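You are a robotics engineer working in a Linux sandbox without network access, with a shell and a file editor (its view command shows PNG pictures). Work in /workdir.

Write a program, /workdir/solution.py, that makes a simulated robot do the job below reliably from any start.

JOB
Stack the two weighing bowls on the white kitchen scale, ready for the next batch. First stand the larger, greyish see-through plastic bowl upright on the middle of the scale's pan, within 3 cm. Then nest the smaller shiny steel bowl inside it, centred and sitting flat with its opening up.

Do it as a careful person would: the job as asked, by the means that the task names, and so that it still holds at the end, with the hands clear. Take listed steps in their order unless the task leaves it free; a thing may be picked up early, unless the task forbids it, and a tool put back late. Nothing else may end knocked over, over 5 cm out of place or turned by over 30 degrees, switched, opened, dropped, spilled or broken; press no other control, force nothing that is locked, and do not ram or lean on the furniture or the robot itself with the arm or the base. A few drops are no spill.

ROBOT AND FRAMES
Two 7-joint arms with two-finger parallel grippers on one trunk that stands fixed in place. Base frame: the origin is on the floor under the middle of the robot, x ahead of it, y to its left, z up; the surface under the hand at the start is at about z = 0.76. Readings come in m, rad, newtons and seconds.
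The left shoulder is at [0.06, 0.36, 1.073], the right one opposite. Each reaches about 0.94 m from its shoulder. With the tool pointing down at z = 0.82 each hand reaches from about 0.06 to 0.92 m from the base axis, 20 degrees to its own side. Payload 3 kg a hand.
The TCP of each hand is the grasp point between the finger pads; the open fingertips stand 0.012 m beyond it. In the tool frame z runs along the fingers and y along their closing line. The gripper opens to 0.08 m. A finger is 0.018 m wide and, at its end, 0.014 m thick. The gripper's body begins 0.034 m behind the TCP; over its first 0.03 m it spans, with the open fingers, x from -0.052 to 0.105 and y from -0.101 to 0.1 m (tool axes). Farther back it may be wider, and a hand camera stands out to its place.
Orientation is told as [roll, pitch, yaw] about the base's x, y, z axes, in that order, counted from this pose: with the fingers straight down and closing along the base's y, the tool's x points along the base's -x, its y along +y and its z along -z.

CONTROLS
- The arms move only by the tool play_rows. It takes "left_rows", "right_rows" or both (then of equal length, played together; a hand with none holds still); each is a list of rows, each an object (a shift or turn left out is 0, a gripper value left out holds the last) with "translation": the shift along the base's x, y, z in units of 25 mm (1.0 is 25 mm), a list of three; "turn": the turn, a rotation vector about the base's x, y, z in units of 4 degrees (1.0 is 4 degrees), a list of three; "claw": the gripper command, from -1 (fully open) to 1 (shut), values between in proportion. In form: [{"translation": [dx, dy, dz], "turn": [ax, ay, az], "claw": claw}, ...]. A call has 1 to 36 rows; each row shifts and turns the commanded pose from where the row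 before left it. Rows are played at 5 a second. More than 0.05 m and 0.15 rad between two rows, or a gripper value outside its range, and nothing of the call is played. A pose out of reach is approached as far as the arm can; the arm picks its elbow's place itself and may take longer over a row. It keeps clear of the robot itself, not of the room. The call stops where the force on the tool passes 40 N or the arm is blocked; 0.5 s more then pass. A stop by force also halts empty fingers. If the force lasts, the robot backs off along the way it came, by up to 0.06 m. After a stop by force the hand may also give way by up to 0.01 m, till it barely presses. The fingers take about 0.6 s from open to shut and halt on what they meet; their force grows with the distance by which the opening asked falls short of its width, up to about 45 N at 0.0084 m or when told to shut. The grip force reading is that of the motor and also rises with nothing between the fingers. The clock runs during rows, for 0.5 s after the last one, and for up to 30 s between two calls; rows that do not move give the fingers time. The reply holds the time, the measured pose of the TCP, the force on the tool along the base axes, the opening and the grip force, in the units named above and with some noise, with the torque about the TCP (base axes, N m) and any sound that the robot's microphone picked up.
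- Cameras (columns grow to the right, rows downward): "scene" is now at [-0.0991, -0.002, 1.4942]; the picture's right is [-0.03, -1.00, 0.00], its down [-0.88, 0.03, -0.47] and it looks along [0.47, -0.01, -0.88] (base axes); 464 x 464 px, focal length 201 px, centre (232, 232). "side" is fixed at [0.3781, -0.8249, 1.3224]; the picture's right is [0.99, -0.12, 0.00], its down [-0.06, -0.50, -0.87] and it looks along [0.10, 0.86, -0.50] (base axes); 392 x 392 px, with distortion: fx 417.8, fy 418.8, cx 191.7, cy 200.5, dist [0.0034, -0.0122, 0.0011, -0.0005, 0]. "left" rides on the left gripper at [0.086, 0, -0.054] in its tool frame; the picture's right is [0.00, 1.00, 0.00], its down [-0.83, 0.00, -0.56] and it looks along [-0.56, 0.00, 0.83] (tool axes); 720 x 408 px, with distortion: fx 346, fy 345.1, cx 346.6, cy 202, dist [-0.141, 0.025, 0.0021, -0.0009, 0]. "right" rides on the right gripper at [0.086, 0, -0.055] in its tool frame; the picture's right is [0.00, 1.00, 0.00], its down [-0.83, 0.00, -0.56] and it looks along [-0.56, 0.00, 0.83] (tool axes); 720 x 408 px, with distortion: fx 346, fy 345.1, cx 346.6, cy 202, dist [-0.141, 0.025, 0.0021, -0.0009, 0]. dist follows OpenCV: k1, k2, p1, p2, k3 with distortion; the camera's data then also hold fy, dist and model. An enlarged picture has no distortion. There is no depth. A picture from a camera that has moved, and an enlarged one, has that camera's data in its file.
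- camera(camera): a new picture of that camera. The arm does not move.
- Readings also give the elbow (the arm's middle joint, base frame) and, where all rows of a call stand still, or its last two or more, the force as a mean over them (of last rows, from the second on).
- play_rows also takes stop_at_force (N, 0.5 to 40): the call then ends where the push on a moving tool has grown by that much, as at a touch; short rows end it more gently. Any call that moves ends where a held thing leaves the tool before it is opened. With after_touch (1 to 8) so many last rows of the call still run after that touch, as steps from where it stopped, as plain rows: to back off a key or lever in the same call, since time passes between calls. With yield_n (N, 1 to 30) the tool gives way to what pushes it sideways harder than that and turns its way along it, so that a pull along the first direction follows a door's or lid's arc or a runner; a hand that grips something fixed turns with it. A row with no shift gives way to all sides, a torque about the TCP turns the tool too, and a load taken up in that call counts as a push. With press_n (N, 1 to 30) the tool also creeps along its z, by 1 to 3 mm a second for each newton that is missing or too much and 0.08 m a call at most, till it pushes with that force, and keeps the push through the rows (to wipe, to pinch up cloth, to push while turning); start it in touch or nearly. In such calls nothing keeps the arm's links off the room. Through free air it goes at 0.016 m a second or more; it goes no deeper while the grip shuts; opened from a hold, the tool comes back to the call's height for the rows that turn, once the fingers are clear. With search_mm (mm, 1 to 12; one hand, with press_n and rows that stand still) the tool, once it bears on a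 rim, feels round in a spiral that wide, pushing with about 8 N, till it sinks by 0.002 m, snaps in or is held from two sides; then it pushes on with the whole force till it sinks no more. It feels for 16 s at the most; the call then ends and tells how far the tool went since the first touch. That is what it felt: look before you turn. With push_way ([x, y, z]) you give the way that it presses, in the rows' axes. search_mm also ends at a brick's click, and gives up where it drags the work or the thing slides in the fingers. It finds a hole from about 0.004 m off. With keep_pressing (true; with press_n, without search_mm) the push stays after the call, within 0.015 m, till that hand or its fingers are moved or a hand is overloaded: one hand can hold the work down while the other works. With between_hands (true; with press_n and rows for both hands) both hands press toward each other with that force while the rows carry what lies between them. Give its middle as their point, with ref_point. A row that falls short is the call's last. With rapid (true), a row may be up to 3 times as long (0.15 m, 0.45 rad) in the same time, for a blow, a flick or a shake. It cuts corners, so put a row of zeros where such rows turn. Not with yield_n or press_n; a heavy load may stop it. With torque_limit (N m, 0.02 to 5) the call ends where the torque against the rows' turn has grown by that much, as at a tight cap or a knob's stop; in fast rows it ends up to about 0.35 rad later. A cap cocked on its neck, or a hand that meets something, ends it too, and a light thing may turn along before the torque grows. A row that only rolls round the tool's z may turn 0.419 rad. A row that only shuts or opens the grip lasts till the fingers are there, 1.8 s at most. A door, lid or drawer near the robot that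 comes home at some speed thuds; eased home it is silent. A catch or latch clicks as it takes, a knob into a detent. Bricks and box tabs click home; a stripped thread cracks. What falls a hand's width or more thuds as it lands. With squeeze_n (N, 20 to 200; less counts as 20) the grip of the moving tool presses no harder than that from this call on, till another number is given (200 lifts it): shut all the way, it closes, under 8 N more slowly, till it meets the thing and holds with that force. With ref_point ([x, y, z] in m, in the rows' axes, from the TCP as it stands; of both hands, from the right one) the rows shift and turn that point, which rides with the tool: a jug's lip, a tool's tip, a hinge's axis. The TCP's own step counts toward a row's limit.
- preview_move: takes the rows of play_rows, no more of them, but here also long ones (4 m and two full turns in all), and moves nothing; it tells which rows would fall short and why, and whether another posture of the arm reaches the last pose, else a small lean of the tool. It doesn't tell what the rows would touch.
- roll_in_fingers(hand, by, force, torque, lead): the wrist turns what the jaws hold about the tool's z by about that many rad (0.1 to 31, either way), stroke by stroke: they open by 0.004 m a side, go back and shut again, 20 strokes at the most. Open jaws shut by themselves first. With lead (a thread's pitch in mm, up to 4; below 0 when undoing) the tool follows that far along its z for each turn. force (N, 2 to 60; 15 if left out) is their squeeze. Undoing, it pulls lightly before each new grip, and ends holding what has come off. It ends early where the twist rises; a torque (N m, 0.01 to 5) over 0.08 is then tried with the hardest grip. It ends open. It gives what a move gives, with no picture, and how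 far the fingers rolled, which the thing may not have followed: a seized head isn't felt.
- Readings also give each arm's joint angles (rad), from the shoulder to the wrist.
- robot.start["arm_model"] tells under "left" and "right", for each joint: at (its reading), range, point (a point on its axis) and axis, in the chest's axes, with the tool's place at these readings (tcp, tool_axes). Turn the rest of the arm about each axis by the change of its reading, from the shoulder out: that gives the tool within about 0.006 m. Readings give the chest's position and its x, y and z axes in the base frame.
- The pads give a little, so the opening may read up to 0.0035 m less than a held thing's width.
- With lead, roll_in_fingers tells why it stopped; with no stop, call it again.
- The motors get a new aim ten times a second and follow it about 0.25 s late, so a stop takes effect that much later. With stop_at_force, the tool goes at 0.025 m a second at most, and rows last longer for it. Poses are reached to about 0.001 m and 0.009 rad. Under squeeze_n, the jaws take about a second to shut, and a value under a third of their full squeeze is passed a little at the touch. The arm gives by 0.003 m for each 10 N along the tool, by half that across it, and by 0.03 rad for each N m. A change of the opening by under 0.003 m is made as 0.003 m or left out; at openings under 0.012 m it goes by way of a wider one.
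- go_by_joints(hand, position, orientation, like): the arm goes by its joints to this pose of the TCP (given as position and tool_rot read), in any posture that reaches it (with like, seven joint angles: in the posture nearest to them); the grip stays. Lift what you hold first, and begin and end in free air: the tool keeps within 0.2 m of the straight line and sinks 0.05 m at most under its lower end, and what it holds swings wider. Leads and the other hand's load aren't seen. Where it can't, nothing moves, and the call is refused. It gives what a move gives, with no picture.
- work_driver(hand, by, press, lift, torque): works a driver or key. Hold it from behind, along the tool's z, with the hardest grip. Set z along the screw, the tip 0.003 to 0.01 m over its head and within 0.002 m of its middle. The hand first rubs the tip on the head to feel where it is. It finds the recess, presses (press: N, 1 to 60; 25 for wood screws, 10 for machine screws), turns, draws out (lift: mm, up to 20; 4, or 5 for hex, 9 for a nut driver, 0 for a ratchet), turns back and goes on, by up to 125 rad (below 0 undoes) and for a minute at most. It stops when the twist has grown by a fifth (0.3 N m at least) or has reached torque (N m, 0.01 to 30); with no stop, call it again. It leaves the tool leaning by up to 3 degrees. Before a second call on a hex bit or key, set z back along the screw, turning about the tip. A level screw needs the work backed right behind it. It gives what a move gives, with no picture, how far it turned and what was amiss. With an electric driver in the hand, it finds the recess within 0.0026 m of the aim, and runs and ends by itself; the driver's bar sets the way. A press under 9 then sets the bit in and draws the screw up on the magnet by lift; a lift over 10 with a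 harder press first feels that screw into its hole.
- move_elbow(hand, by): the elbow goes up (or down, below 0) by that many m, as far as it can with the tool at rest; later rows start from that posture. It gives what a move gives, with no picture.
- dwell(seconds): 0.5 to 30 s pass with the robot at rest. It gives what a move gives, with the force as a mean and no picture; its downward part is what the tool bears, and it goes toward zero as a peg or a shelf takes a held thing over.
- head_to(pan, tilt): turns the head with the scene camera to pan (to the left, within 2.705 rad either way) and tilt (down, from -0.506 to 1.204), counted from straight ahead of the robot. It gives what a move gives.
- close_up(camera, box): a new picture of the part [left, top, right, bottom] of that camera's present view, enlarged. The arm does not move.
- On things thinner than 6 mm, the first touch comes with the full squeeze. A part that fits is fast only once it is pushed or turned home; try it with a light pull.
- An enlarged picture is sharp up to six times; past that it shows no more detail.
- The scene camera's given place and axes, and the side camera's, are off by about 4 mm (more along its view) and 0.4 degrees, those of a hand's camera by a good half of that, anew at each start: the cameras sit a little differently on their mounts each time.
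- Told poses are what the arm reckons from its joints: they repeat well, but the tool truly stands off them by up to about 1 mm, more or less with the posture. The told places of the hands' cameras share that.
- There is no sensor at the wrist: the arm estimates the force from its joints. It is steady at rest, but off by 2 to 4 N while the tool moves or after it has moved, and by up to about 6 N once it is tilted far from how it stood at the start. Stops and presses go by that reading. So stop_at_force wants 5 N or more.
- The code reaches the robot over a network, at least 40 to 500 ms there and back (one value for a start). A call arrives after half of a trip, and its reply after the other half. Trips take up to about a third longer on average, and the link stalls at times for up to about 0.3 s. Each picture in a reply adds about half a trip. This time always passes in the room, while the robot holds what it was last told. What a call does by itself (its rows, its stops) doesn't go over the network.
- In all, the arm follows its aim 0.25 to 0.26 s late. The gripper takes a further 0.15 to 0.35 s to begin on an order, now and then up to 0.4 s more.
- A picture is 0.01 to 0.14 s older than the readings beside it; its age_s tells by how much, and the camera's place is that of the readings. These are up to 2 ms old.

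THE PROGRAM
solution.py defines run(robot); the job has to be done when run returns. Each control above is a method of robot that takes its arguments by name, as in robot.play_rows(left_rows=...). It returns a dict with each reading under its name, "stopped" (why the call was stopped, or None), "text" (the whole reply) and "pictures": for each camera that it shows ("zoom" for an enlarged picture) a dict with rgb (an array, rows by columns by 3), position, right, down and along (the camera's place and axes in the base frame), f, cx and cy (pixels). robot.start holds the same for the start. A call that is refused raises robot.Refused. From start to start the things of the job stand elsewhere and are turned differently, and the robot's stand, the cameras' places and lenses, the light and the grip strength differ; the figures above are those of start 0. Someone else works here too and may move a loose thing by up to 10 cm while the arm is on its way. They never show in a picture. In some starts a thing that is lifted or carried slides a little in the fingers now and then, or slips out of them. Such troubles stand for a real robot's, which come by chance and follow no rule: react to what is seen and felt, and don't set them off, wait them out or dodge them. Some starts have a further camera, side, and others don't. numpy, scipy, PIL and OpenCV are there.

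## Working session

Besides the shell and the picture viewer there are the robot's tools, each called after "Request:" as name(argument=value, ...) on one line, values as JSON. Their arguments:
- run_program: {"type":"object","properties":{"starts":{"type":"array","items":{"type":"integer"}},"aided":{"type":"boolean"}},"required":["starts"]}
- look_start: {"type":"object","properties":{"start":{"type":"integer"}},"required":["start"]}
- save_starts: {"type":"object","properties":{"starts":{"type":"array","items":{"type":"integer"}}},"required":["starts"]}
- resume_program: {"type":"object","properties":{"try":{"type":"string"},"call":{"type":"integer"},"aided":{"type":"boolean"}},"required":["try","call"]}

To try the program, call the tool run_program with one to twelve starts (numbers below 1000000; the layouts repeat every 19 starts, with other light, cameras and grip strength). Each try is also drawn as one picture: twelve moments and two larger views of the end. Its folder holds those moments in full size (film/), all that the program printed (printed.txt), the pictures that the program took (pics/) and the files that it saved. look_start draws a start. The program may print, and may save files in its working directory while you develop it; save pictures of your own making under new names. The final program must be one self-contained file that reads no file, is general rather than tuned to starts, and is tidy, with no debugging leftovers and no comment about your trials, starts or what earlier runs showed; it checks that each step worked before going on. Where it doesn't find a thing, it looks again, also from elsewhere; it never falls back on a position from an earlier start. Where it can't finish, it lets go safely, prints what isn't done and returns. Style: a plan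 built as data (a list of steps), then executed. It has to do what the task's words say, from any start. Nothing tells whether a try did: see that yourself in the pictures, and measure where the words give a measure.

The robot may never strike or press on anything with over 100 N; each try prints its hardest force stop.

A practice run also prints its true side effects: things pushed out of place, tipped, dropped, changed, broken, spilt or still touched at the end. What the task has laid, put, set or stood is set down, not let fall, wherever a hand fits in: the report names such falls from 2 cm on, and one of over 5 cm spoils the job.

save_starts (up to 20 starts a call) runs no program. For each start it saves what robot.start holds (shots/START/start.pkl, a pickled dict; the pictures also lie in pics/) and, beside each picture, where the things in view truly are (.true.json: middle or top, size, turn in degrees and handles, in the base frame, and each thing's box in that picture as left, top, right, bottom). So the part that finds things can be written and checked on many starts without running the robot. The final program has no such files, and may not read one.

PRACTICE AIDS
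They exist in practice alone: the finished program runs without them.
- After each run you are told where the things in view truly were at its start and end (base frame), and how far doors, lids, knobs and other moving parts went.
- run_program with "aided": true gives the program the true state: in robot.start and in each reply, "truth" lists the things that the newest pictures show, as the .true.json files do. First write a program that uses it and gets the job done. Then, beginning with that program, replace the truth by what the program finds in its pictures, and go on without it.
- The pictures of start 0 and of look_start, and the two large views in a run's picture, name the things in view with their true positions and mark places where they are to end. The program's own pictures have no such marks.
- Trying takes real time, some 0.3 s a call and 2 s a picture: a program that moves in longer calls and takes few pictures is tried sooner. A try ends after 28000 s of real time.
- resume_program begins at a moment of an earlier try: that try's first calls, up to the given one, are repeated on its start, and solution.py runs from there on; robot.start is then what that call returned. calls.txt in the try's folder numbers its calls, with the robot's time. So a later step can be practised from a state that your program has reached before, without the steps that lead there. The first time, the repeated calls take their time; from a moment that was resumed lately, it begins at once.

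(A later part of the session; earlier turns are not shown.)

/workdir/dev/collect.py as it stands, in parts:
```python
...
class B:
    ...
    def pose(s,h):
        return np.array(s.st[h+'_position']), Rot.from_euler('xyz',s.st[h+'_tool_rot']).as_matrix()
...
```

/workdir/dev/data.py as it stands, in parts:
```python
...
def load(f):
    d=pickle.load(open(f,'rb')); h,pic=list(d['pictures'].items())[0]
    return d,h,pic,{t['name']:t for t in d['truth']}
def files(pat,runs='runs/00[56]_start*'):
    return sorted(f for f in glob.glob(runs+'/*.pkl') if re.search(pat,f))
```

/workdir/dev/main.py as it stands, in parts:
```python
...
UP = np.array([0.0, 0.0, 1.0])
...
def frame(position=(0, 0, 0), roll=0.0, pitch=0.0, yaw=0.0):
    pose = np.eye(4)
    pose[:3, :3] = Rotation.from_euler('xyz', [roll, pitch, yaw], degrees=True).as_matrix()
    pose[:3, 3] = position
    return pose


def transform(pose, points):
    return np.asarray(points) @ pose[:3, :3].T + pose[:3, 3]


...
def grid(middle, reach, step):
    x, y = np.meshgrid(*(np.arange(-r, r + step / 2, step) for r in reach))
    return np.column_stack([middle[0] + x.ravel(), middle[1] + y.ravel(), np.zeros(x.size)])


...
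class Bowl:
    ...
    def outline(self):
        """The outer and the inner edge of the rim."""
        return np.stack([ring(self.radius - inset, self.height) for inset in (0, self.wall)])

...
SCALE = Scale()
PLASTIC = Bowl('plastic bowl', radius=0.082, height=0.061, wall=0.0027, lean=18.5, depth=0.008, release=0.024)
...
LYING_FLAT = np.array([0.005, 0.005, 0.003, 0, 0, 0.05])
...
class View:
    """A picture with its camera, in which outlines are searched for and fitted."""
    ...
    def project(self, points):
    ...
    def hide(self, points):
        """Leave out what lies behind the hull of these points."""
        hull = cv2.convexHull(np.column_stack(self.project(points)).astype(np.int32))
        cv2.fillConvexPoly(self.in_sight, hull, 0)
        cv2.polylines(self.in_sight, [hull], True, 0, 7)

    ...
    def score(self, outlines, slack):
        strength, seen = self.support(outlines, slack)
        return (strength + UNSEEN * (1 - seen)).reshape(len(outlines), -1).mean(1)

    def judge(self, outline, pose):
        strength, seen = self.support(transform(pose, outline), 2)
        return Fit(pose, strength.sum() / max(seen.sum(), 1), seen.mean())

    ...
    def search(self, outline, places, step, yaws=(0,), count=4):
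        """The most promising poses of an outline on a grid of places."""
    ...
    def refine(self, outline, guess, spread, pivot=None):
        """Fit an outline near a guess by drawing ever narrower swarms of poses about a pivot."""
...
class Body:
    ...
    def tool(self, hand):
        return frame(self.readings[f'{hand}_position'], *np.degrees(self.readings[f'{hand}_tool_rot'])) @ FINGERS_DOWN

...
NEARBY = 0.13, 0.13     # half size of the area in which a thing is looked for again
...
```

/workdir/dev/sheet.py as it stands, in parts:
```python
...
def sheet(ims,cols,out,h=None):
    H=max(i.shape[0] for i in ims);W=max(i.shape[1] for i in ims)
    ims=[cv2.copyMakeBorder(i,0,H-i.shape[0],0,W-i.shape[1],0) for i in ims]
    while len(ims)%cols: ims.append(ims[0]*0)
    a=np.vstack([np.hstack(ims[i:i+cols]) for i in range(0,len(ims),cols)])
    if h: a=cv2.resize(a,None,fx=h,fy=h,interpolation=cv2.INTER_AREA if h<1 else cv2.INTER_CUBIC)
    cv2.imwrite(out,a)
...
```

```bash
cd /workdir && grep -E 'held|hold|Setback|no:' runs/008_start13/printed.txt | cut -c1-160 | head -16; cat > dev/t5.py <<'E'
import sys; sys.path.insert(0,'dev')
from main import *; from data import *; from sheet import sheet
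def draw(im,v,pts,c):
    for u,w in zip(*v.project(pts.reshape(-1,3))): cv2.circle(im,(int(u+.5),int(w+.5)),1,c,-1)
ims=[]
d,h,pic,T=load('runs/008_start1/10_inspect_p.pkl'); v=View(pic); v.hide(transform(frame([.662,-.201,.778]),PLASTIC.body))
im=pic['rgb'][...,::-1].copy(); im[v.in_sight==0]//=2
for g,c in zip(v.search(SCALE.outline,grid([.647,-.198],NEARBY,.008)+SCALE.top*UP,.008,yaws=range(0,180,6),count=3),((0,0,255),(0,255,0),(255,0,0))):
    draw(im,v,transform(g,SCALE.outline),c); print(g[:3,3],np.degrees(np.arctan2(g[1,0],g[0,0])))
ims.append(im)
for f in files('grasp_p|carry_p','runs/008_start13')[:3]:
    d,h,pic,T=load(f); v=View(pic); im=pic['rgb'][...,::-1].copy(); draw(im,v,transform(tool(d,h)@d['in_hand'],PLASTIC.outline[0]),(0,0,255)); ims.append(im)
sheet(ims,2,'dev/a.png')
E
python3 dev/t5.py
```

```text
    hold ('right', 0, -20, [0.66, -0.3, 0.778])
    held [0.348, -0.174, 0.759] tilt 9.9 err [10.0, -0.0, -31.0] true tilt 3 rim [-0.4, -1.9, 10.8] w 0.0034 Fz -0.2 ['0.53/0.55 s0.72'] mount [-0.0, -1.3, 4.0]
    held [0.452, -0.215, 0.8] tilt 0.2 err [11.0, 4.0, -30.0] true tilt 10 rim [-0.4, 0.0, 11.4] w 0.0034 Fz 1.4 ['0.52/0.50 s0.77'] mount [-0.0, 0.6, 4.7]
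Setback: the plastic bowl does not lie in the hand as it should.
    hold ('right', 0, -20, [0.66, -0.3, 0.778])
    held [0.322, -0.168, 0.782] tilt 3.0 err [-7.0, 2.0, -8.0] true tilt 1 rim [-0.8, -1.0, -2.6] w 0.0027 Fz -0.3 ['0.60/0.57 s0.52'] mount [-0.0, 0.6, 4.5]
    held [0.438, -0.207, 0.788] tilt 6.6 err [-6.0, 12.0, -20.0] true tilt 4 rim [1.2, 2.7, 10.0] w 0.0027 Fz 0.4 ['0.53/0.60 s0.61'] mount [-0.0, 1.6, 4.8]
    held [0.658, -0.299, 0.799] tilt 0.1 err [-5.0, 12.0, -20.0] true tilt 10 rim [1.2, 2.7, 10.0] w 0.0027 Fz -0.1 ['0.42/0.45 s0.69'] mount [-0.0, 1.6, 4.8]
Setback: the plastic bowl does not lie in the hand as it should.
Setback: the right hand did not arrive (out of reach).
    hold ('right', 0, -20, [0.66, -0.3, 0.778])
    held [0.335, -0.17, 0.775] tilt 5.6 err [-10.0, 8.0, -16.0] true tilt 2 rim [0.5, 2.7, 7.6] w 0.0027 Fz 0.2 ['0.58/0.59 s0.52'] mount [-0.0, 1.7, 4.6]
    held [0.434, -0.21, 0.791] tilt 5.3 err [-7.0, 12.0, -26.0] true tilt 8 rim [1.9, 1.4, 13.4] w 0.0027 Fz 0.2 ['0.56/0.59 s0.58'] mount [-0.0, -1.0, 3.7]
    held [0.659, -0.301, 0.799] tilt 0.2 err [-5.0, 13.0, -26.0] true tilt 13 rim [1.9, 1.4, 13.4] w 0.0027 Fz -0.5 ['0.51/0.47 s0.59'] mount [-0.0, -1.0, 3.7]
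Setback: the plastic bowl does not lie in the hand as it should.
    hold ('right', 0, -20, [0.66, -0.3, 0.778])
[ 0.645 -0.2    0.778] 0.0
[ 0.621 -0.176  0.778] 89.99999999999999
[ 0.621 -0.224  0.778] 89.99999999999999
```

View /workdir/dev/a.png

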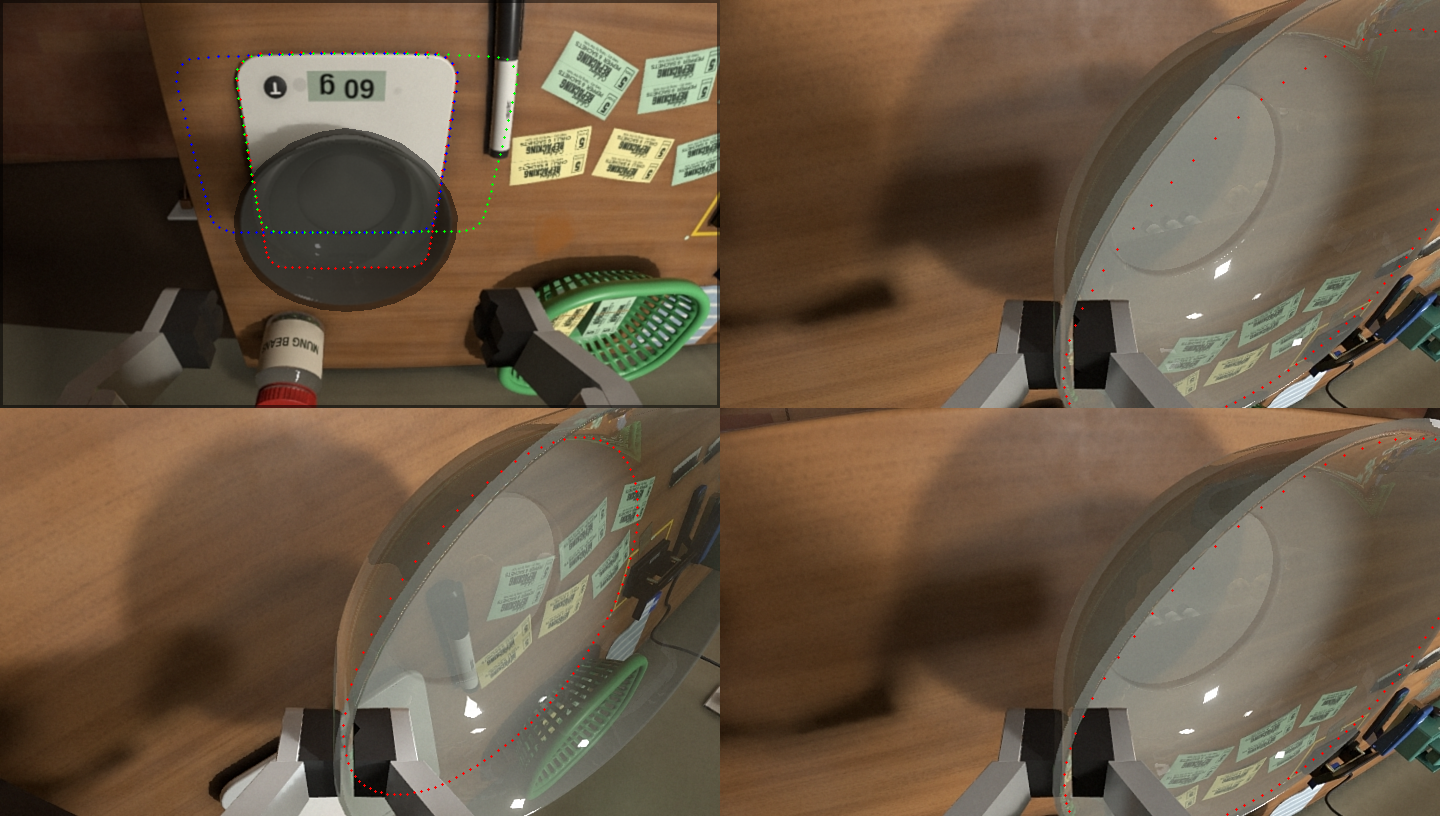

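```bash
cd /workdir && cat > /tmp/d.py <<'E'
import sys; sys.path.insert(0,'dev')
from main import *; from data import *
d,h,pic,T=load('runs/008_start1/10_inspect_p.pkl'); v=View(pic,tool(d,h)[:3,:3]@d['mount'][h]); v.hide(transform(frame([.662,-.201,.779]),PLASTIC.body))
print(d['where']['scale'][:3,3])
for g in v.search(SCALE.outline,grid(d['where']['scale'][:2,3],NEARBY,.008)+SCALE.top*UP,.008,yaws=range(0,180,6),count=3):
    f=v.refine(SCALE.outline,g,LYING_FLAT); print(g[:3,3],np.degrees(np.arctan2(g[1,0],g[0,0])).round(),v.judge(SCALE.outline[0],g).match,'->',f.pose[:3,3].round(3),f.match,f.seen,[v.score(transform(g,SCALE.outline),s).round(2) for s in (10,6,2)])
g=frame([.647,-.199,.78]); print([v.score(transform(g,SCALE.outline),s).round(2) for s in (10,6,2)], v.judge(SCALE.outline[0],g))
E
python3 /tmp/d.py; grep -E 'spot scale' runs/008_start7/printed.txt | cut -c1-150 | sort | uniq -c | sort -rn | head -5;  grep -B3 -A3 'has been moved' runs/008_start7/printed.txt | cut -c1-170
```

```text
[ 0.64660537 -0.2000538   0.77930883]
[ 0.62060537 -0.2180538   0.778     ] 90.0 0.3875390887260437 -> [ 0.622 -0.222  0.776] 0.6057490706443787 0.6666666666666666 [array([0.58]), array([0.51]), array([0.36])]
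[ 0.62060537 -0.1780538   0.778     ] 90.0 0.5105050802230835 -> [ 0.622 -0.175  0.779] 0.5972219705581665 0.6666666666666666 [array([0.58]), array([0.53]), array([0.44])]
[ 0.70060537 -0.3300538   0.778     ] 96.0 0.39528515934944153 -> [ 0.701 -0.329  0.78 ] 0.42072308252728174 0.65625 [array([0.58]), array([0.52]), array([0.36])]
[array([0.59]), array([0.59]), array([0.59])] Fit(pose=array([[ 1.   ,  0.   ,  0.   ,  0.647],
       [ 0.   ,  1.   ,  0.   , -0.199],
       [ 0.   ,  0.   ,  1.   ,  0.78 ],
       [ 0.   ,  0.   ,  0.   ,  1.   ]]), match=np.float64(0.8846094659034242), seen=np.float64(0.4895833333333333))
      1     spot scale [0.762, -0.344, 0.786] tilt 0.0 err [12.0, 6.0, 8.0] true tilt 0 ['0.77/0.55/0.63 s1.00', 'mark0.66', 'mark0.21']
      1     spot scale [0.762, -0.344, 0.784] tilt 0.0 err [12.0, 6.0, 6.0] true tilt 0 ['0.71/0.55/0.62 s1.00', 'mark0.65', 'mark0.30']
      1     spot scale [0.762, -0.344, 0.784] tilt 0.0 err [12.0, 6.0, 6.0] true tilt 0 ['0.70/0.56/0.62 s1.00', 'mark0.64', 'mark0.38']
      1     spot scale [0.762, -0.344, 0.784] tilt 0.0 err [12.0, 6.0, 6.0] true tilt 0 ['0.70/0.55/0.62 s1.00', 'mark0.63', 'mark0.31']
      1     spot scale [0.762, -0.344, 0.783] tilt 0.0 err [12.0, 6.0, 5.0] true tilt 0 ['0.70/0.61/0.55 s1.00', 'mark0.64', 'mark0.39']
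    spot steel bowl [0.437, 0.2, 0.76] tilt 0.0 err [1.0, -1.0, 0.0] true tilt 0 ['0.84/0.41/0.83/0.84 s1.00', '0.83 s1.00']
  pic 72_approach_s t 361.9
    spot steel bowl [0.448, 0.125, 0.759] tilt 0.0 err [1.0, 1.0, -0.0] true tilt 0 ['0.84/0.40/0.33/0.32 s0.73', '0.84 s0.73']
Setback: the steel bowl has been moved.
Step: find the scale and both bowls.
  pic 73_find_s t 367.9
    spot steel bowl [0.448, 0.124, 0.76] tilt 0.0 err [1.0, -0.0, 0.0] true tilt 0 ['0.85/0.42/0.38/0.39 s1.00', '0.84 s1.00']
```

```bash
cd /workdir && cat -n dev/main.py | sed -n 1,420p
```

```text
     1	"""Stand the plastic bowl on the middle of the scale's pan, then nest the steel bowl in it.
     2	
     3	Things are found by fitting their outlines to the edges in a picture. A bowl is pinched at
     4	its rim, measured in the hand, carried low and set down gently. The job is the list PLAN at
     5	the end of this file: the robot always works on the first step whose goal does not hold.
     6	
     7	Poses are 4 x 4 matrices in the base frame. Lengths are in m, angles in degrees unless noted.
     8	"""
     9	from dataclasses import dataclass
    10	from typing import Callable
    11	
    12	import cv2
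    13	import numpy as np
    14	from scipy.spatial.transform import Rotation
    15	
    16	
    17	class Setback(Exception):
    18	    """An action did not work, or the room is not as it was last seen."""
    19	
    20	
    21	# ---------------------------------------------------------------------------- geometry
    22	
    23	UP = np.array([0.0, 0.0, 1.0])
    24	FINGERS_DOWN = np.diag([-1.0, 1.0, -1.0, 1.0])
    25	
    26	
    27	def frame(position=(0, 0, 0), roll=0.0, pitch=0.0, yaw=0.0):
    28	    pose = np.eye(4)
    29	    pose[:3, :3] = Rotation.from_euler('xyz', [roll, pitch, yaw], degrees=True).as_matrix()
    30	    pose[:3, 3] = position
    31	    return pose
    32	
    33	
    34	def transform(pose, points):
    35	    return np.asarray(points) @ pose[:3, :3].T + pose[:3, 3]
    36	
    37	
    38	def backed(tool, distance):
    39	    """A tool pose drawn back along its fingers."""
    40	    return tool @ frame((0, 0, -distance))
    41	
    42	
    43	def apart(a, b):
    44	    """The distance between two poses, seen from above."""
    45	    return np.linalg.norm(a[:2, 3] - b[:2, 3])
    46	
    47	
    48	def tilt(pose):
    49	    return np.degrees(np.arccos(min(pose[2, 2], 1.0)))
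    50	
    51	
    52	def ring(radius, height, count=96):
    53	    angle = np.linspace(0, 2 * np.pi, count, endpoint=False)
    54	    return np.column_stack([radius * np.cos(angle), radius * np.sin(angle), np.full(count, height)])
    55	
    56	
    57	def plate(length, width, corner, count=96):
    58	    """Evenly spaced points round a flat rectangle with rounded corners."""
    59	    arcs = ring(corner, 0.0, 64)
    60	    path = arcs + np.sign(np.roll(arcs, -1, 0) + arcs) * [length / 2 - corner, width / 2 - corner, 0]
    61	    path = np.vstack([path, path[:1]])
    62	    length_so_far = np.r_[0, np.cumsum(np.linalg.norm(np.diff(path, axis=0), axis=1))]
    63	    even = np.linspace(0, length_so_far[-1], count, endpoint=False)
    64	    return np.column_stack([np.interp(even, length_so_far, column) for column in path.T])
    65	
    66	
    67	def grid(middle, reach, step):
    68	    x, y = np.meshgrid(*(np.arange(-r, r + step / 2, step) for r in reach))
    69	    return np.column_stack([middle[0] + x.ravel(), middle[1] + y.ravel(), np.zeros(x.size)])
    70	
    71	
    72	# ---------------------------------------------------------------------------- the things
    73	
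    74	TABLE = 0.76                                # height of the table top
    75	WORKSPACE = (0.55, 0.05), (0.42, 0.72)      # middle and half size of the area that is searched
    76	SIDE = {'right': 1, 'left': -1}
    77	SHOULDER = {hand: frame((0.06, -0.36 * side, 1.073)) for hand, side in SIDE.items()}
    78	
    79	
    80	class Scale:
    81	    """Its frame lies on the middle of its top, with x pointing away from the display."""
    82	    name = 'scale'
    83	    top = TABLE + 0.018
    84	    size = np.array([0.217, 0.167])
    85	    pan = frame((0.018, 0, 0))
    86	    outline = plate(*size, 0.02)[None]
    87	    display_and_button = np.stack([plate(0.0235, 0.059, 0.001, 32) + [-0.085, 0, 0],
    88	                                   ring(0.009, 0.002, 32) + [-0.086, -0.055, 0]])
    89	
    90	
    91	@dataclass(frozen=True)
    92	class Bowl:
    93	    """Its frame lies on the middle of its foot."""
    94	    name: str
    95	    radius: float
    96	    height: float
    97	    wall: float         # thickness of the rim
    98	    lean: float         # slope of the wall under the rim
    99	    depth: float        # how far the TCP goes below the rim
   100	    release: float      # opening of the fingers when they let go
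   101	
   102	    @property
   103	    def outline(self):
   104	        """The outer and the inner edge of the rim."""
   105	        return np.stack([ring(self.radius - inset, self.height) for inset in (0, self.wall)])
   106	
   107	    @property
   108	    def body(self):
   109	        profile = (1.0, 1.0), (0.95, 0.68), (0.89, 0.46), (0.79, 0.29), (0.5, 0.0)
   110	        return np.vstack([ring(r * self.radius, h * self.height, 24) for r, h in profile])
   111	
   112	    def grip(self, hand, turn=0):
   113	        """The tool pose, in the bowl's frame, that pinches the rim on the hand's own side.
   114	
   115	        A positive turn moves the pinch round the rim, away from the robot.
   116	        """
   117	        side = SIDE[hand]
   118	        rim = frame((0, -side * (self.radius - 0.0015), self.height), roll=side * self.lean)
   119	        return backed(frame(yaw=side * turn) @ rim @ FINGERS_DOWN, -self.depth)
   120	
   121	
   122	SCALE = Scale()
   123	PLASTIC = Bowl('plastic bowl', radius=0.082, height=0.061, wall=0.0027, lean=18.5, depth=0.008, release=0.024)
   124	STEEL = Bowl('steel bowl', radius=0.060, height=0.051, wall=0.0023, lean=16.5, depth=0.002, release=0.0124)
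   125	OTHER = {PLASTIC: STEEL, STEEL: PLASTIC}
   126	NESTED_RISE = 0.007                         # the steel bowl's foot above the plastic bowl's
   127	
   128	
   129	# ---------------------------------------------------------------------------- seeing
   130	
   131	DIRECTIONS = 16         # edge directions that are told apart
   132	UNSEEN = 0.3            # what a hidden point of an outline counts for
   133	FOUND = 0.7             # the match from which a thing counts as found
   134	
   135	# How far a fit may stray from its guess: three shifts and three turns (rad).
   136	STANDING = np.array([0.004, 0.004, 0.003, 0, 0, 0])
   137	LEANING = np.array([0.004, 0.004, 0.004, 0.05, 0.05, 0])
   138	LYING_FLAT = np.array([0.005, 0.005, 0.003, 0, 0, 0.05])
   139	IN_HAND = np.array([0.003, 0.003, 0.004, 0.03, 0.06, 0.06])
   140	
   141	
   142	@dataclass
   143	class Fit:
   144	    pose: np.ndarray
   145	    match: float        # mean edge strength along the visible outline, 0 to 1
   146	    seen: float         # share of the outline that is in sight
   147	
   148	
   149	def best_of(fits, seen):
   150	    return max((fit for fit in fits if fit.seen >= seen), key=lambda fit: fit.match, default=Fit(np.eye(4), 0, 0))
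   151	
   152	
   153	def edge_maps(rgb):
   154	    """One map of edge strength (0 to 1) for each direction, alike in any light or colour cast."""
   155	    red, green, blue = cv2.split(np.log(cv2.GaussianBlur(np.asarray(rgb, np.float32), (0, 0), 1.0) + 10))
   156	    energy = tensor = 0
   157	    for channel in ((red + green + blue) / 3, blue - red, (2 * green - red - blue) * 2 / 3):
   158	        slope = (cv2.Sobel(channel, -1, 1, 0) + 1j * cv2.Sobel(channel, -1, 0, 1)) / 8
   159	        energy, tensor = energy + abs(slope) ** 2, tensor + slope ** 2
   160	    strength = np.sqrt(abs(tensor) / (energy + cv2.GaussianBlur(energy, (0, 0), 4.0) / 2 + 0.012 ** 2))
   161	    way = -tensor / (abs(tensor) + 1e-12)
   162	    return [(strength * np.maximum((way * np.exp(-2j * np.pi * k / DIRECTIONS)).real, 0) ** 4).astype(np.float32)
   163	            for k in range(DIRECTIONS)]
   164	
   165	
   166	class View:
   167	    """A picture with its camera, in which outlines are searched for and fitted."""
   168	
   169	    def __init__(self, picture, correction=0.0):
   170	        self.eye = np.asarray(picture['position'], float) + correction
   171	        self.axes = np.array([picture[axis] for axis in ('right', 'down', 'along')], float)
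   172	        self.focal = picture['f'], picture.get('fy', picture['f'])
   173	        self.centre = picture['cx'], picture['cy']
   174	        self.distortion = [float(k) for k in picture.get('dist', [0] * 5)]
   175	        self.edges = edge_maps(picture['rgb'])
   176	        self.widened = {}
   177	        self.in_sight = np.zeros(self.edges[0].shape, np.uint8)
   178	        self.in_sight[3:-3, 3:-3] = 1
   179	
   180	    def project(self, points):
   181	        x, y, z = np.moveaxis(((points - self.eye) @ self.axes.T).astype(np.float32), -1, 0)
   182	        x, y = (np.clip(c / np.maximum(z, 1e-3), -2, 2) for c in (x, y))
   183	        k1, k2, p1, p2, k3 = self.distortion
   184	        r2 = x * x + y * y
   185	        gain = 1 + r2 * (k1 + r2 * (k2 + r2 * k3))
   186	        return (self.centre[0] + self.focal[0] * (x * gain + 2 * p1 * x * y + p2 * (r2 + 2 * x * x)),
   187	                self.centre[1] + self.focal[1] * (y * gain + 2 * p2 * x * y + p1 * (r2 + 2 * y * y)))
   188	
   189	    def pixels(self, u, v):
   190	        rows, columns = self.in_sight.shape
   191	        return np.clip(v + 0.5, 0, rows - 1).astype(int), np.clip(u + 0.5, 0, columns - 1).astype(int)
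   192	
   193	    def hide(self, points):
   194	        """Leave out what lies behind the hull of these points."""
   195	        hull = cv2.convexHull(np.column_stack(self.project(points)).astype(np.int32))
   196	        cv2.fillConvexPoly(self.in_sight, hull, 0)
   197	        cv2.polylines(self.in_sight, [hull], True, 0, 7)
   198	
   199	    def support(self, outlines, slack):
   200	        """Edge strength within slack pixels of closed outlines, and which points are in sight."""
   201	        if slack not in self.widened:
   202	            disc = cv2.getStructuringElement(cv2.MORPH_ELLIPSE, (slack + 1, slack + 1))
   203	            self.widened[slack] = np.stack([cv2.GaussianBlur(cv2.dilate(edges, disc), (0, 0), 0.5 + slack / 3)
   204	                                            for edges in self.edges])
   205	        u, v = self.project(outlines)
   206	        angle = np.arctan2(np.roll(v, 1, -1) - np.roll(v, -1, -1), np.roll(u, 1, -1) - np.roll(u, -1, -1))
   207	        direction = np.rint(angle * DIRECTIONS / np.pi).astype(int) % DIRECTIONS
   208	        row, column = self.pixels(u, v)
   209	        seen = self.in_sight[row, column]
   210	        return self.widened[slack][direction, row, column] * seen, seen
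   211	
   212	    def score(self, outlines, slack):
   213	        strength, seen = self.support(outlines, slack)
   214	        return (strength + UNSEEN * (1 - seen)).reshape(len(outlines), -1).mean(1)
   215	
   216	    def judge(self, outline, pose):
   217	        strength, seen = self.support(transform(pose, outline), 2)
   218	        return Fit(pose, strength.sum() / max(seen.sum(), 1), seen.mean())
   219	
   220	    def slack(self, length, point):
   221	        """The even number of pixels that a length covers at this point."""
   222	        distance = max((point - self.eye) @ self.axes[2], 0.06)
   223	        return int(np.clip(2 * round(length * self.focal[0] / distance / 2), 2, 12))
   224	
   225	    def search(self, outline, places, step, yaws=(0,), count=4):
   226	        """The most promising poses of an outline on a grid of places."""
   227	        outline = outline[0, ::2]
   228	        places = places[self.in_sight[self.pixels(*self.project(places[:, None] + outline[::4]))].mean(1) > 0.3]
   229	        if not len(places):
   230	            return []
   231	        slack = self.slack(step, np.median(places, 0) + outline.mean(0))
   232	        scores = np.array([self.score(places[:, None] + transform(frame(yaw=yaw), outline), slack) for yaw in yaws])
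   233	        score, guesses = scores.max(0), []
   234	        while len(guesses) < count and score.max() > 0:
   235	            best = score.argmax()
   236	            guesses.append(frame(places[best], yaw=yaws[scores[:, best].argmax()]))
   237	            score[np.linalg.norm(places - places[best], axis=1) < 3 * step] = 0
   238	        return guesses
   239	
   240	    def refine(self, outline, guess, spread, pivot=None):
   241	        """Fit an outline near a guess by drawing ever narrower swarms of poses about a pivot."""
   242	        pivot = guess @ frame(outline.mean((0, 1))) if pivot is None else pivot
   243	        local = np.linalg.inv(pivot) @ guess
   244	        points = transform(local, outline)
   245	        widest = self.slack(spread[0], pivot[:3, 3])
   246	        random = np.random.default_rng(0)
   247	        mean, covariance = np.zeros(6), np.eye(6)
   248	        for slack in np.repeat([widest, min(widest, 8), min(widest, 4), 2, 0, 0], 2):
   249	            swarm = random.multivariate_normal(mean, covariance, 400)
   250	            moves = swarm * spread
   251	            turned = points @ Rotation.from_rotvec(-moves[:, 3:]).as_matrix()[:, None]
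   252	            score = self.score(transform(pivot, turned + moves[:, None, None, :3]), int(slack))
   253	            best = swarm[np.argsort(score - 0.004 * (swarm ** 2).sum(1))[-50:]]
   254	            mean, covariance = best.mean(0), 0.75 * np.cov(best.T) + 0.25 * covariance
   255	        move = frame((mean * spread)[:3])
   256	        move[:3, :3] = Rotation.from_rotvec((mean * spread)[3:]).as_matrix()
   257	        return self.judge(outline[0], pivot @ move @ local)
   258	
   259	
   260	def spot_scale(view, middle, reach, seen):
   261	    """The scale's pose, or None. Its display and button tell which way round it stands."""
   262	    places = grid(middle, reach, 0.008) + SCALE.top * UP
   263	    guesses = view.search(SCALE.outline, places, 0.008, yaws=range(0, 180, 6), count=3)
   264	    fit = best_of((view.refine(SCALE.outline, guess, LYING_FLAT) for guess in guesses), seen)
   265	    ways = [fit.pose, fit.pose @ frame(yaw=180)]
   266	    marks = [view.refine(SCALE.display_and_button, way, STANDING / 3).match for way in ways]
   267	    return ways[np.argmax(marks)] if fit.match >= FOUND and max(marks) >= 0.55 else None
   268	
   269	
   270	def spot_bowl(view, bowl, places, seen):
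   271	    """The fit of a bowl that stands or leans on one of these places, or None."""
   272	    guesses = view.search(bowl.outline, places, 0.004)
   273	    fit = best_of((view.refine(bowl.outline, guess, STANDING) for guess in guesses), seen)
   274	    if fit.match >= FOUND:
   275	        leaning = best_of([view.refine(bowl.outline, fit.pose, LEANING)], seen)
   276	    else:
   277	        leaning = best_of((view.refine(bowl.outline, guess, 3 * LEANING) for guess in guesses), seen)
   278	    if leaning.match > fit.match + 0.02 and tilt(leaning.pose) > 3:
   279	        fit = leaning
   280	    return fit if fit.match >= FOUND else None
   281	
   282	
   283	# ---------------------------------------------------------------------------- moving
   284	
   285	FULLY_OPEN = 0.08
   286	TRAVEL_HEIGHT = 0.92    # from here up the hands pass over everything on the table
   287	PARKED = {hand: frame((0.38, -0.62 * side, 1.05)) @ FINGERS_DOWN for hand, side in SIDE.items()}
   288	
   289	
   290	def rows_along(poses, shift, turn):
   291	    """Rows through the poses, none longer than shift (m) and turn (rad)."""
   292	    rows = []
   293	    for start, end in zip(poses, poses[1:]):
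   294	        way = end[:3, 3] - start[:3, 3]
   295	        spin = Rotation.from_matrix(end[:3, :3] @ start[:3, :3].T).as_rotvec()
   296	        count = max(1, int(np.ceil(max(np.linalg.norm(way) / shift, np.linalg.norm(spin) / turn))))
   297	        rows += [{'translation': (way / count / 0.025).tolist(),
   298	                  'turn': (np.degrees(spin) / count / 4).tolist()}] * count
   299	    return rows
   300	
   301	
   302	class Body:
   303	    """The robot's controls in terms of poses."""
   304	
   305	    def __init__(self, robot):
   306	        self.robot = robot
   307	        self.readings = dict(robot.start)
   308	        self.mount = {hand: np.zeros(3) for hand in SIDE}   # correction of each hand camera's place, in tool axes
   309	
   310	    def call(self, control, **arguments):
   311	        try:
   312	            reply = getattr(self.robot, control)(**arguments)
   313	        except self.robot.Refused as refusal:
   314	            raise Setback(f'{control} was refused ({refusal})') from refusal
   315	        self.readings.update(reply)
   316	        return reply
   317	
   318	    def tool(self, hand):
   319	        return frame(self.readings[f'{hand}_position'], *np.degrees(self.readings[f'{hand}_tool_rot'])) @ FINGERS_DOWN
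   320	
   321	    def opening(self, hand):
   322	        return self.readings[f'{hand}_grip_width']
   323	
   324	    def can_reach(self, hand, poses):
   325	        rows = rows_along([self.tool(hand), *poses], shift=2.0, turn=np.pi)
   326	        try:
   327	            return 'every row is in reach' in self.call('preview_move', **{f'{hand}_rows': rows})['text']
   328	        except Setback:
   329	            return False
   330	
   331	    def play(self, hand, poses, pace=0.04, opening=None, **limits):
   332	        """Go through the poses by pace m a row. Returns why the arm stopped early, or None."""
   333	        rows = rows_along([self.tool(hand), *poses], pace, turn=0.12)
   334	        if opening is not None:
   335	            rows = [dict(row, claw=1 - 2 * opening / FULLY_OPEN) for row in rows]
   336	        for first in range(0, len(rows), 36):
   337	            stopped = self.call('play_rows', **{f'{hand}_rows': rows[first:first + 36]}, **limits)['stopped']
   338	            if stopped:
   339	                return stopped
   340	        return None
   341	
   342	    def move(self, hand, *poses, **how):
   343	        stopped = self.play(hand, poses, **how)
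   344	        if np.linalg.norm(self.tool(hand)[:3, 3] - poses[-1][:3, 3]) > 0.008:
   345	            raise Setback(f'the {hand} hand did not arrive ({stopped or "out of reach"})')
   346	
   347	    def set_fingers(self, hand, opening):
   348	        self.call('play_rows', **{f'{hand}_rows': [{'claw': 1 - 2 * opening / FULLY_OPEN}]})
   349	
   350	    def back_off(self, hand):
   351	        """Draw an empty hand back along its fingers, up to the travel height."""
   352	        tool = self.tool(hand)
   353	        if tool[2, 3] < TRAVEL_HEIGHT - 0.01:
   354	            self.play(hand, [backed(tool, 0.03)], pace=0.01)
   355	            self.play(hand, [backed(tool, 0.12)])
   356	
   357	    def park(self, *hands):
   358	        """Bring hands to their own sides: first toward the robot, clear of what hangs on the wall."""
   359	        for hand in hands:
   360	            if apart(self.tool(hand), PARKED[hand]) > 0.03:
   361	                self.back_off(hand)
   362	                drawn_in = self.tool(hand)
   363	                drawn_in[0, 3] = min(drawn_in[0, 3], 0.5)
   364	                self.play(hand, [drawn_in, PARKED[hand]], opening=FULLY_OPEN)
   365	
   366	    def hand_view(self, hand):
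   367	        tool = self.tool(hand)
   368	        view = View(self.call('camera', camera=hand)['pictures'][hand], tool[:3, :3] @ self.mount[hand])
   369	        finger = (0, 0.012), (0.014, 0.012), (0, -0.006), (0.018, -0.03), (0.04, -0.03)
   370	        for side in (-1, 1):
   371	            view.hide(transform(tool, [(x, side * (self.opening(hand) / 2 + y), z)
   372	                                       for x in (-0.01, 0.01) for y, z in finger]))
   373	        return view
   374	
   375	    def head_view(self, pan, dip):
   376	        """The middle of the head camera's picture, enlarged; pan and dip in rad."""
   377	        self.call('head_to', pan=pan, tilt=dip)
   378	        rows, columns = self.robot.start['pictures']['scene']['rgb'].shape[:2]
   379	        box = [round(0.3 * columns), round(0.3 * rows), round(0.7 * columns), round(0.7 * rows)]
   380	        return View(self.call('close_up', camera='scene', box=box)['pictures']['zoom'])
   381	
   382	
   383	# ---------------------------------------------------------------------------- the job
   384	
   385	HEAD_LOOKS = (-0.2, 0.9), (0.45, 0.92), (0.1, 1.08), (-0.55, 0.95), (0.15, 0.72)
   386	HAND_LOOKS = (('right', frame((0.40, -0.20, 1.05), pitch=20)), ('left', frame((0.40, 0.36, 1.05), pitch=20)),
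   387	              ('left', frame((0.40, 0.08, 1.05), pitch=20)), ('right', frame((0.48, -0.25, 1.02))),
   388	              ('left', frame((0.48, 0.20, 1.02))))
   389	PICK_TURNS = 0, -20, 20, -40, 40, -60, 60, 80
   390	PLACE_TURNS = -20, -45, -60, 0
   391	NEARBY = 0.13, 0.13     # half size of the area in which a thing is looked for again
   392	CARRY_HEIGHT = TABLE + 0.04
   393	
   394	
   395	@dataclass
   396	class Hold:
   397	    """How a hand takes a bowl and where the bowl goes."""
   398	    bowl: Bowl
   399	    hand: str
   400	    pick_turn: float
   401	    place_turn: float
   402	    origin: np.ndarray                  # where the bowl stood
   403	    goal: np.ndarray                    # where it is to stand
   404	    in_hand: np.ndarray = None          # its pose in the tool frame, while it is gripped
   405	
   406	    def tool_for(self, foot, turn):
   407	        """The tool pose that holds the bowl level with its foot at this point."""
   408	        return frame(foot, yaw=SIDE[self.hand] * turn) @ np.linalg.inv(self.in_hand)
   409	
   410	
   411	class Job:
   412	    """What the robot knows of the things, with the goals and actions that the plan is made of."""
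   413	
   414	    def __init__(self, robot):
   415	        self.body = Body(robot)
   416	        self.where = {}         # the pose of each thing whose place is known
   417	        self.free_spot = None   # where the larger bowl first stood: room for either bowl
   418	        self.hold = None
   419	
   420	    # Goals
```

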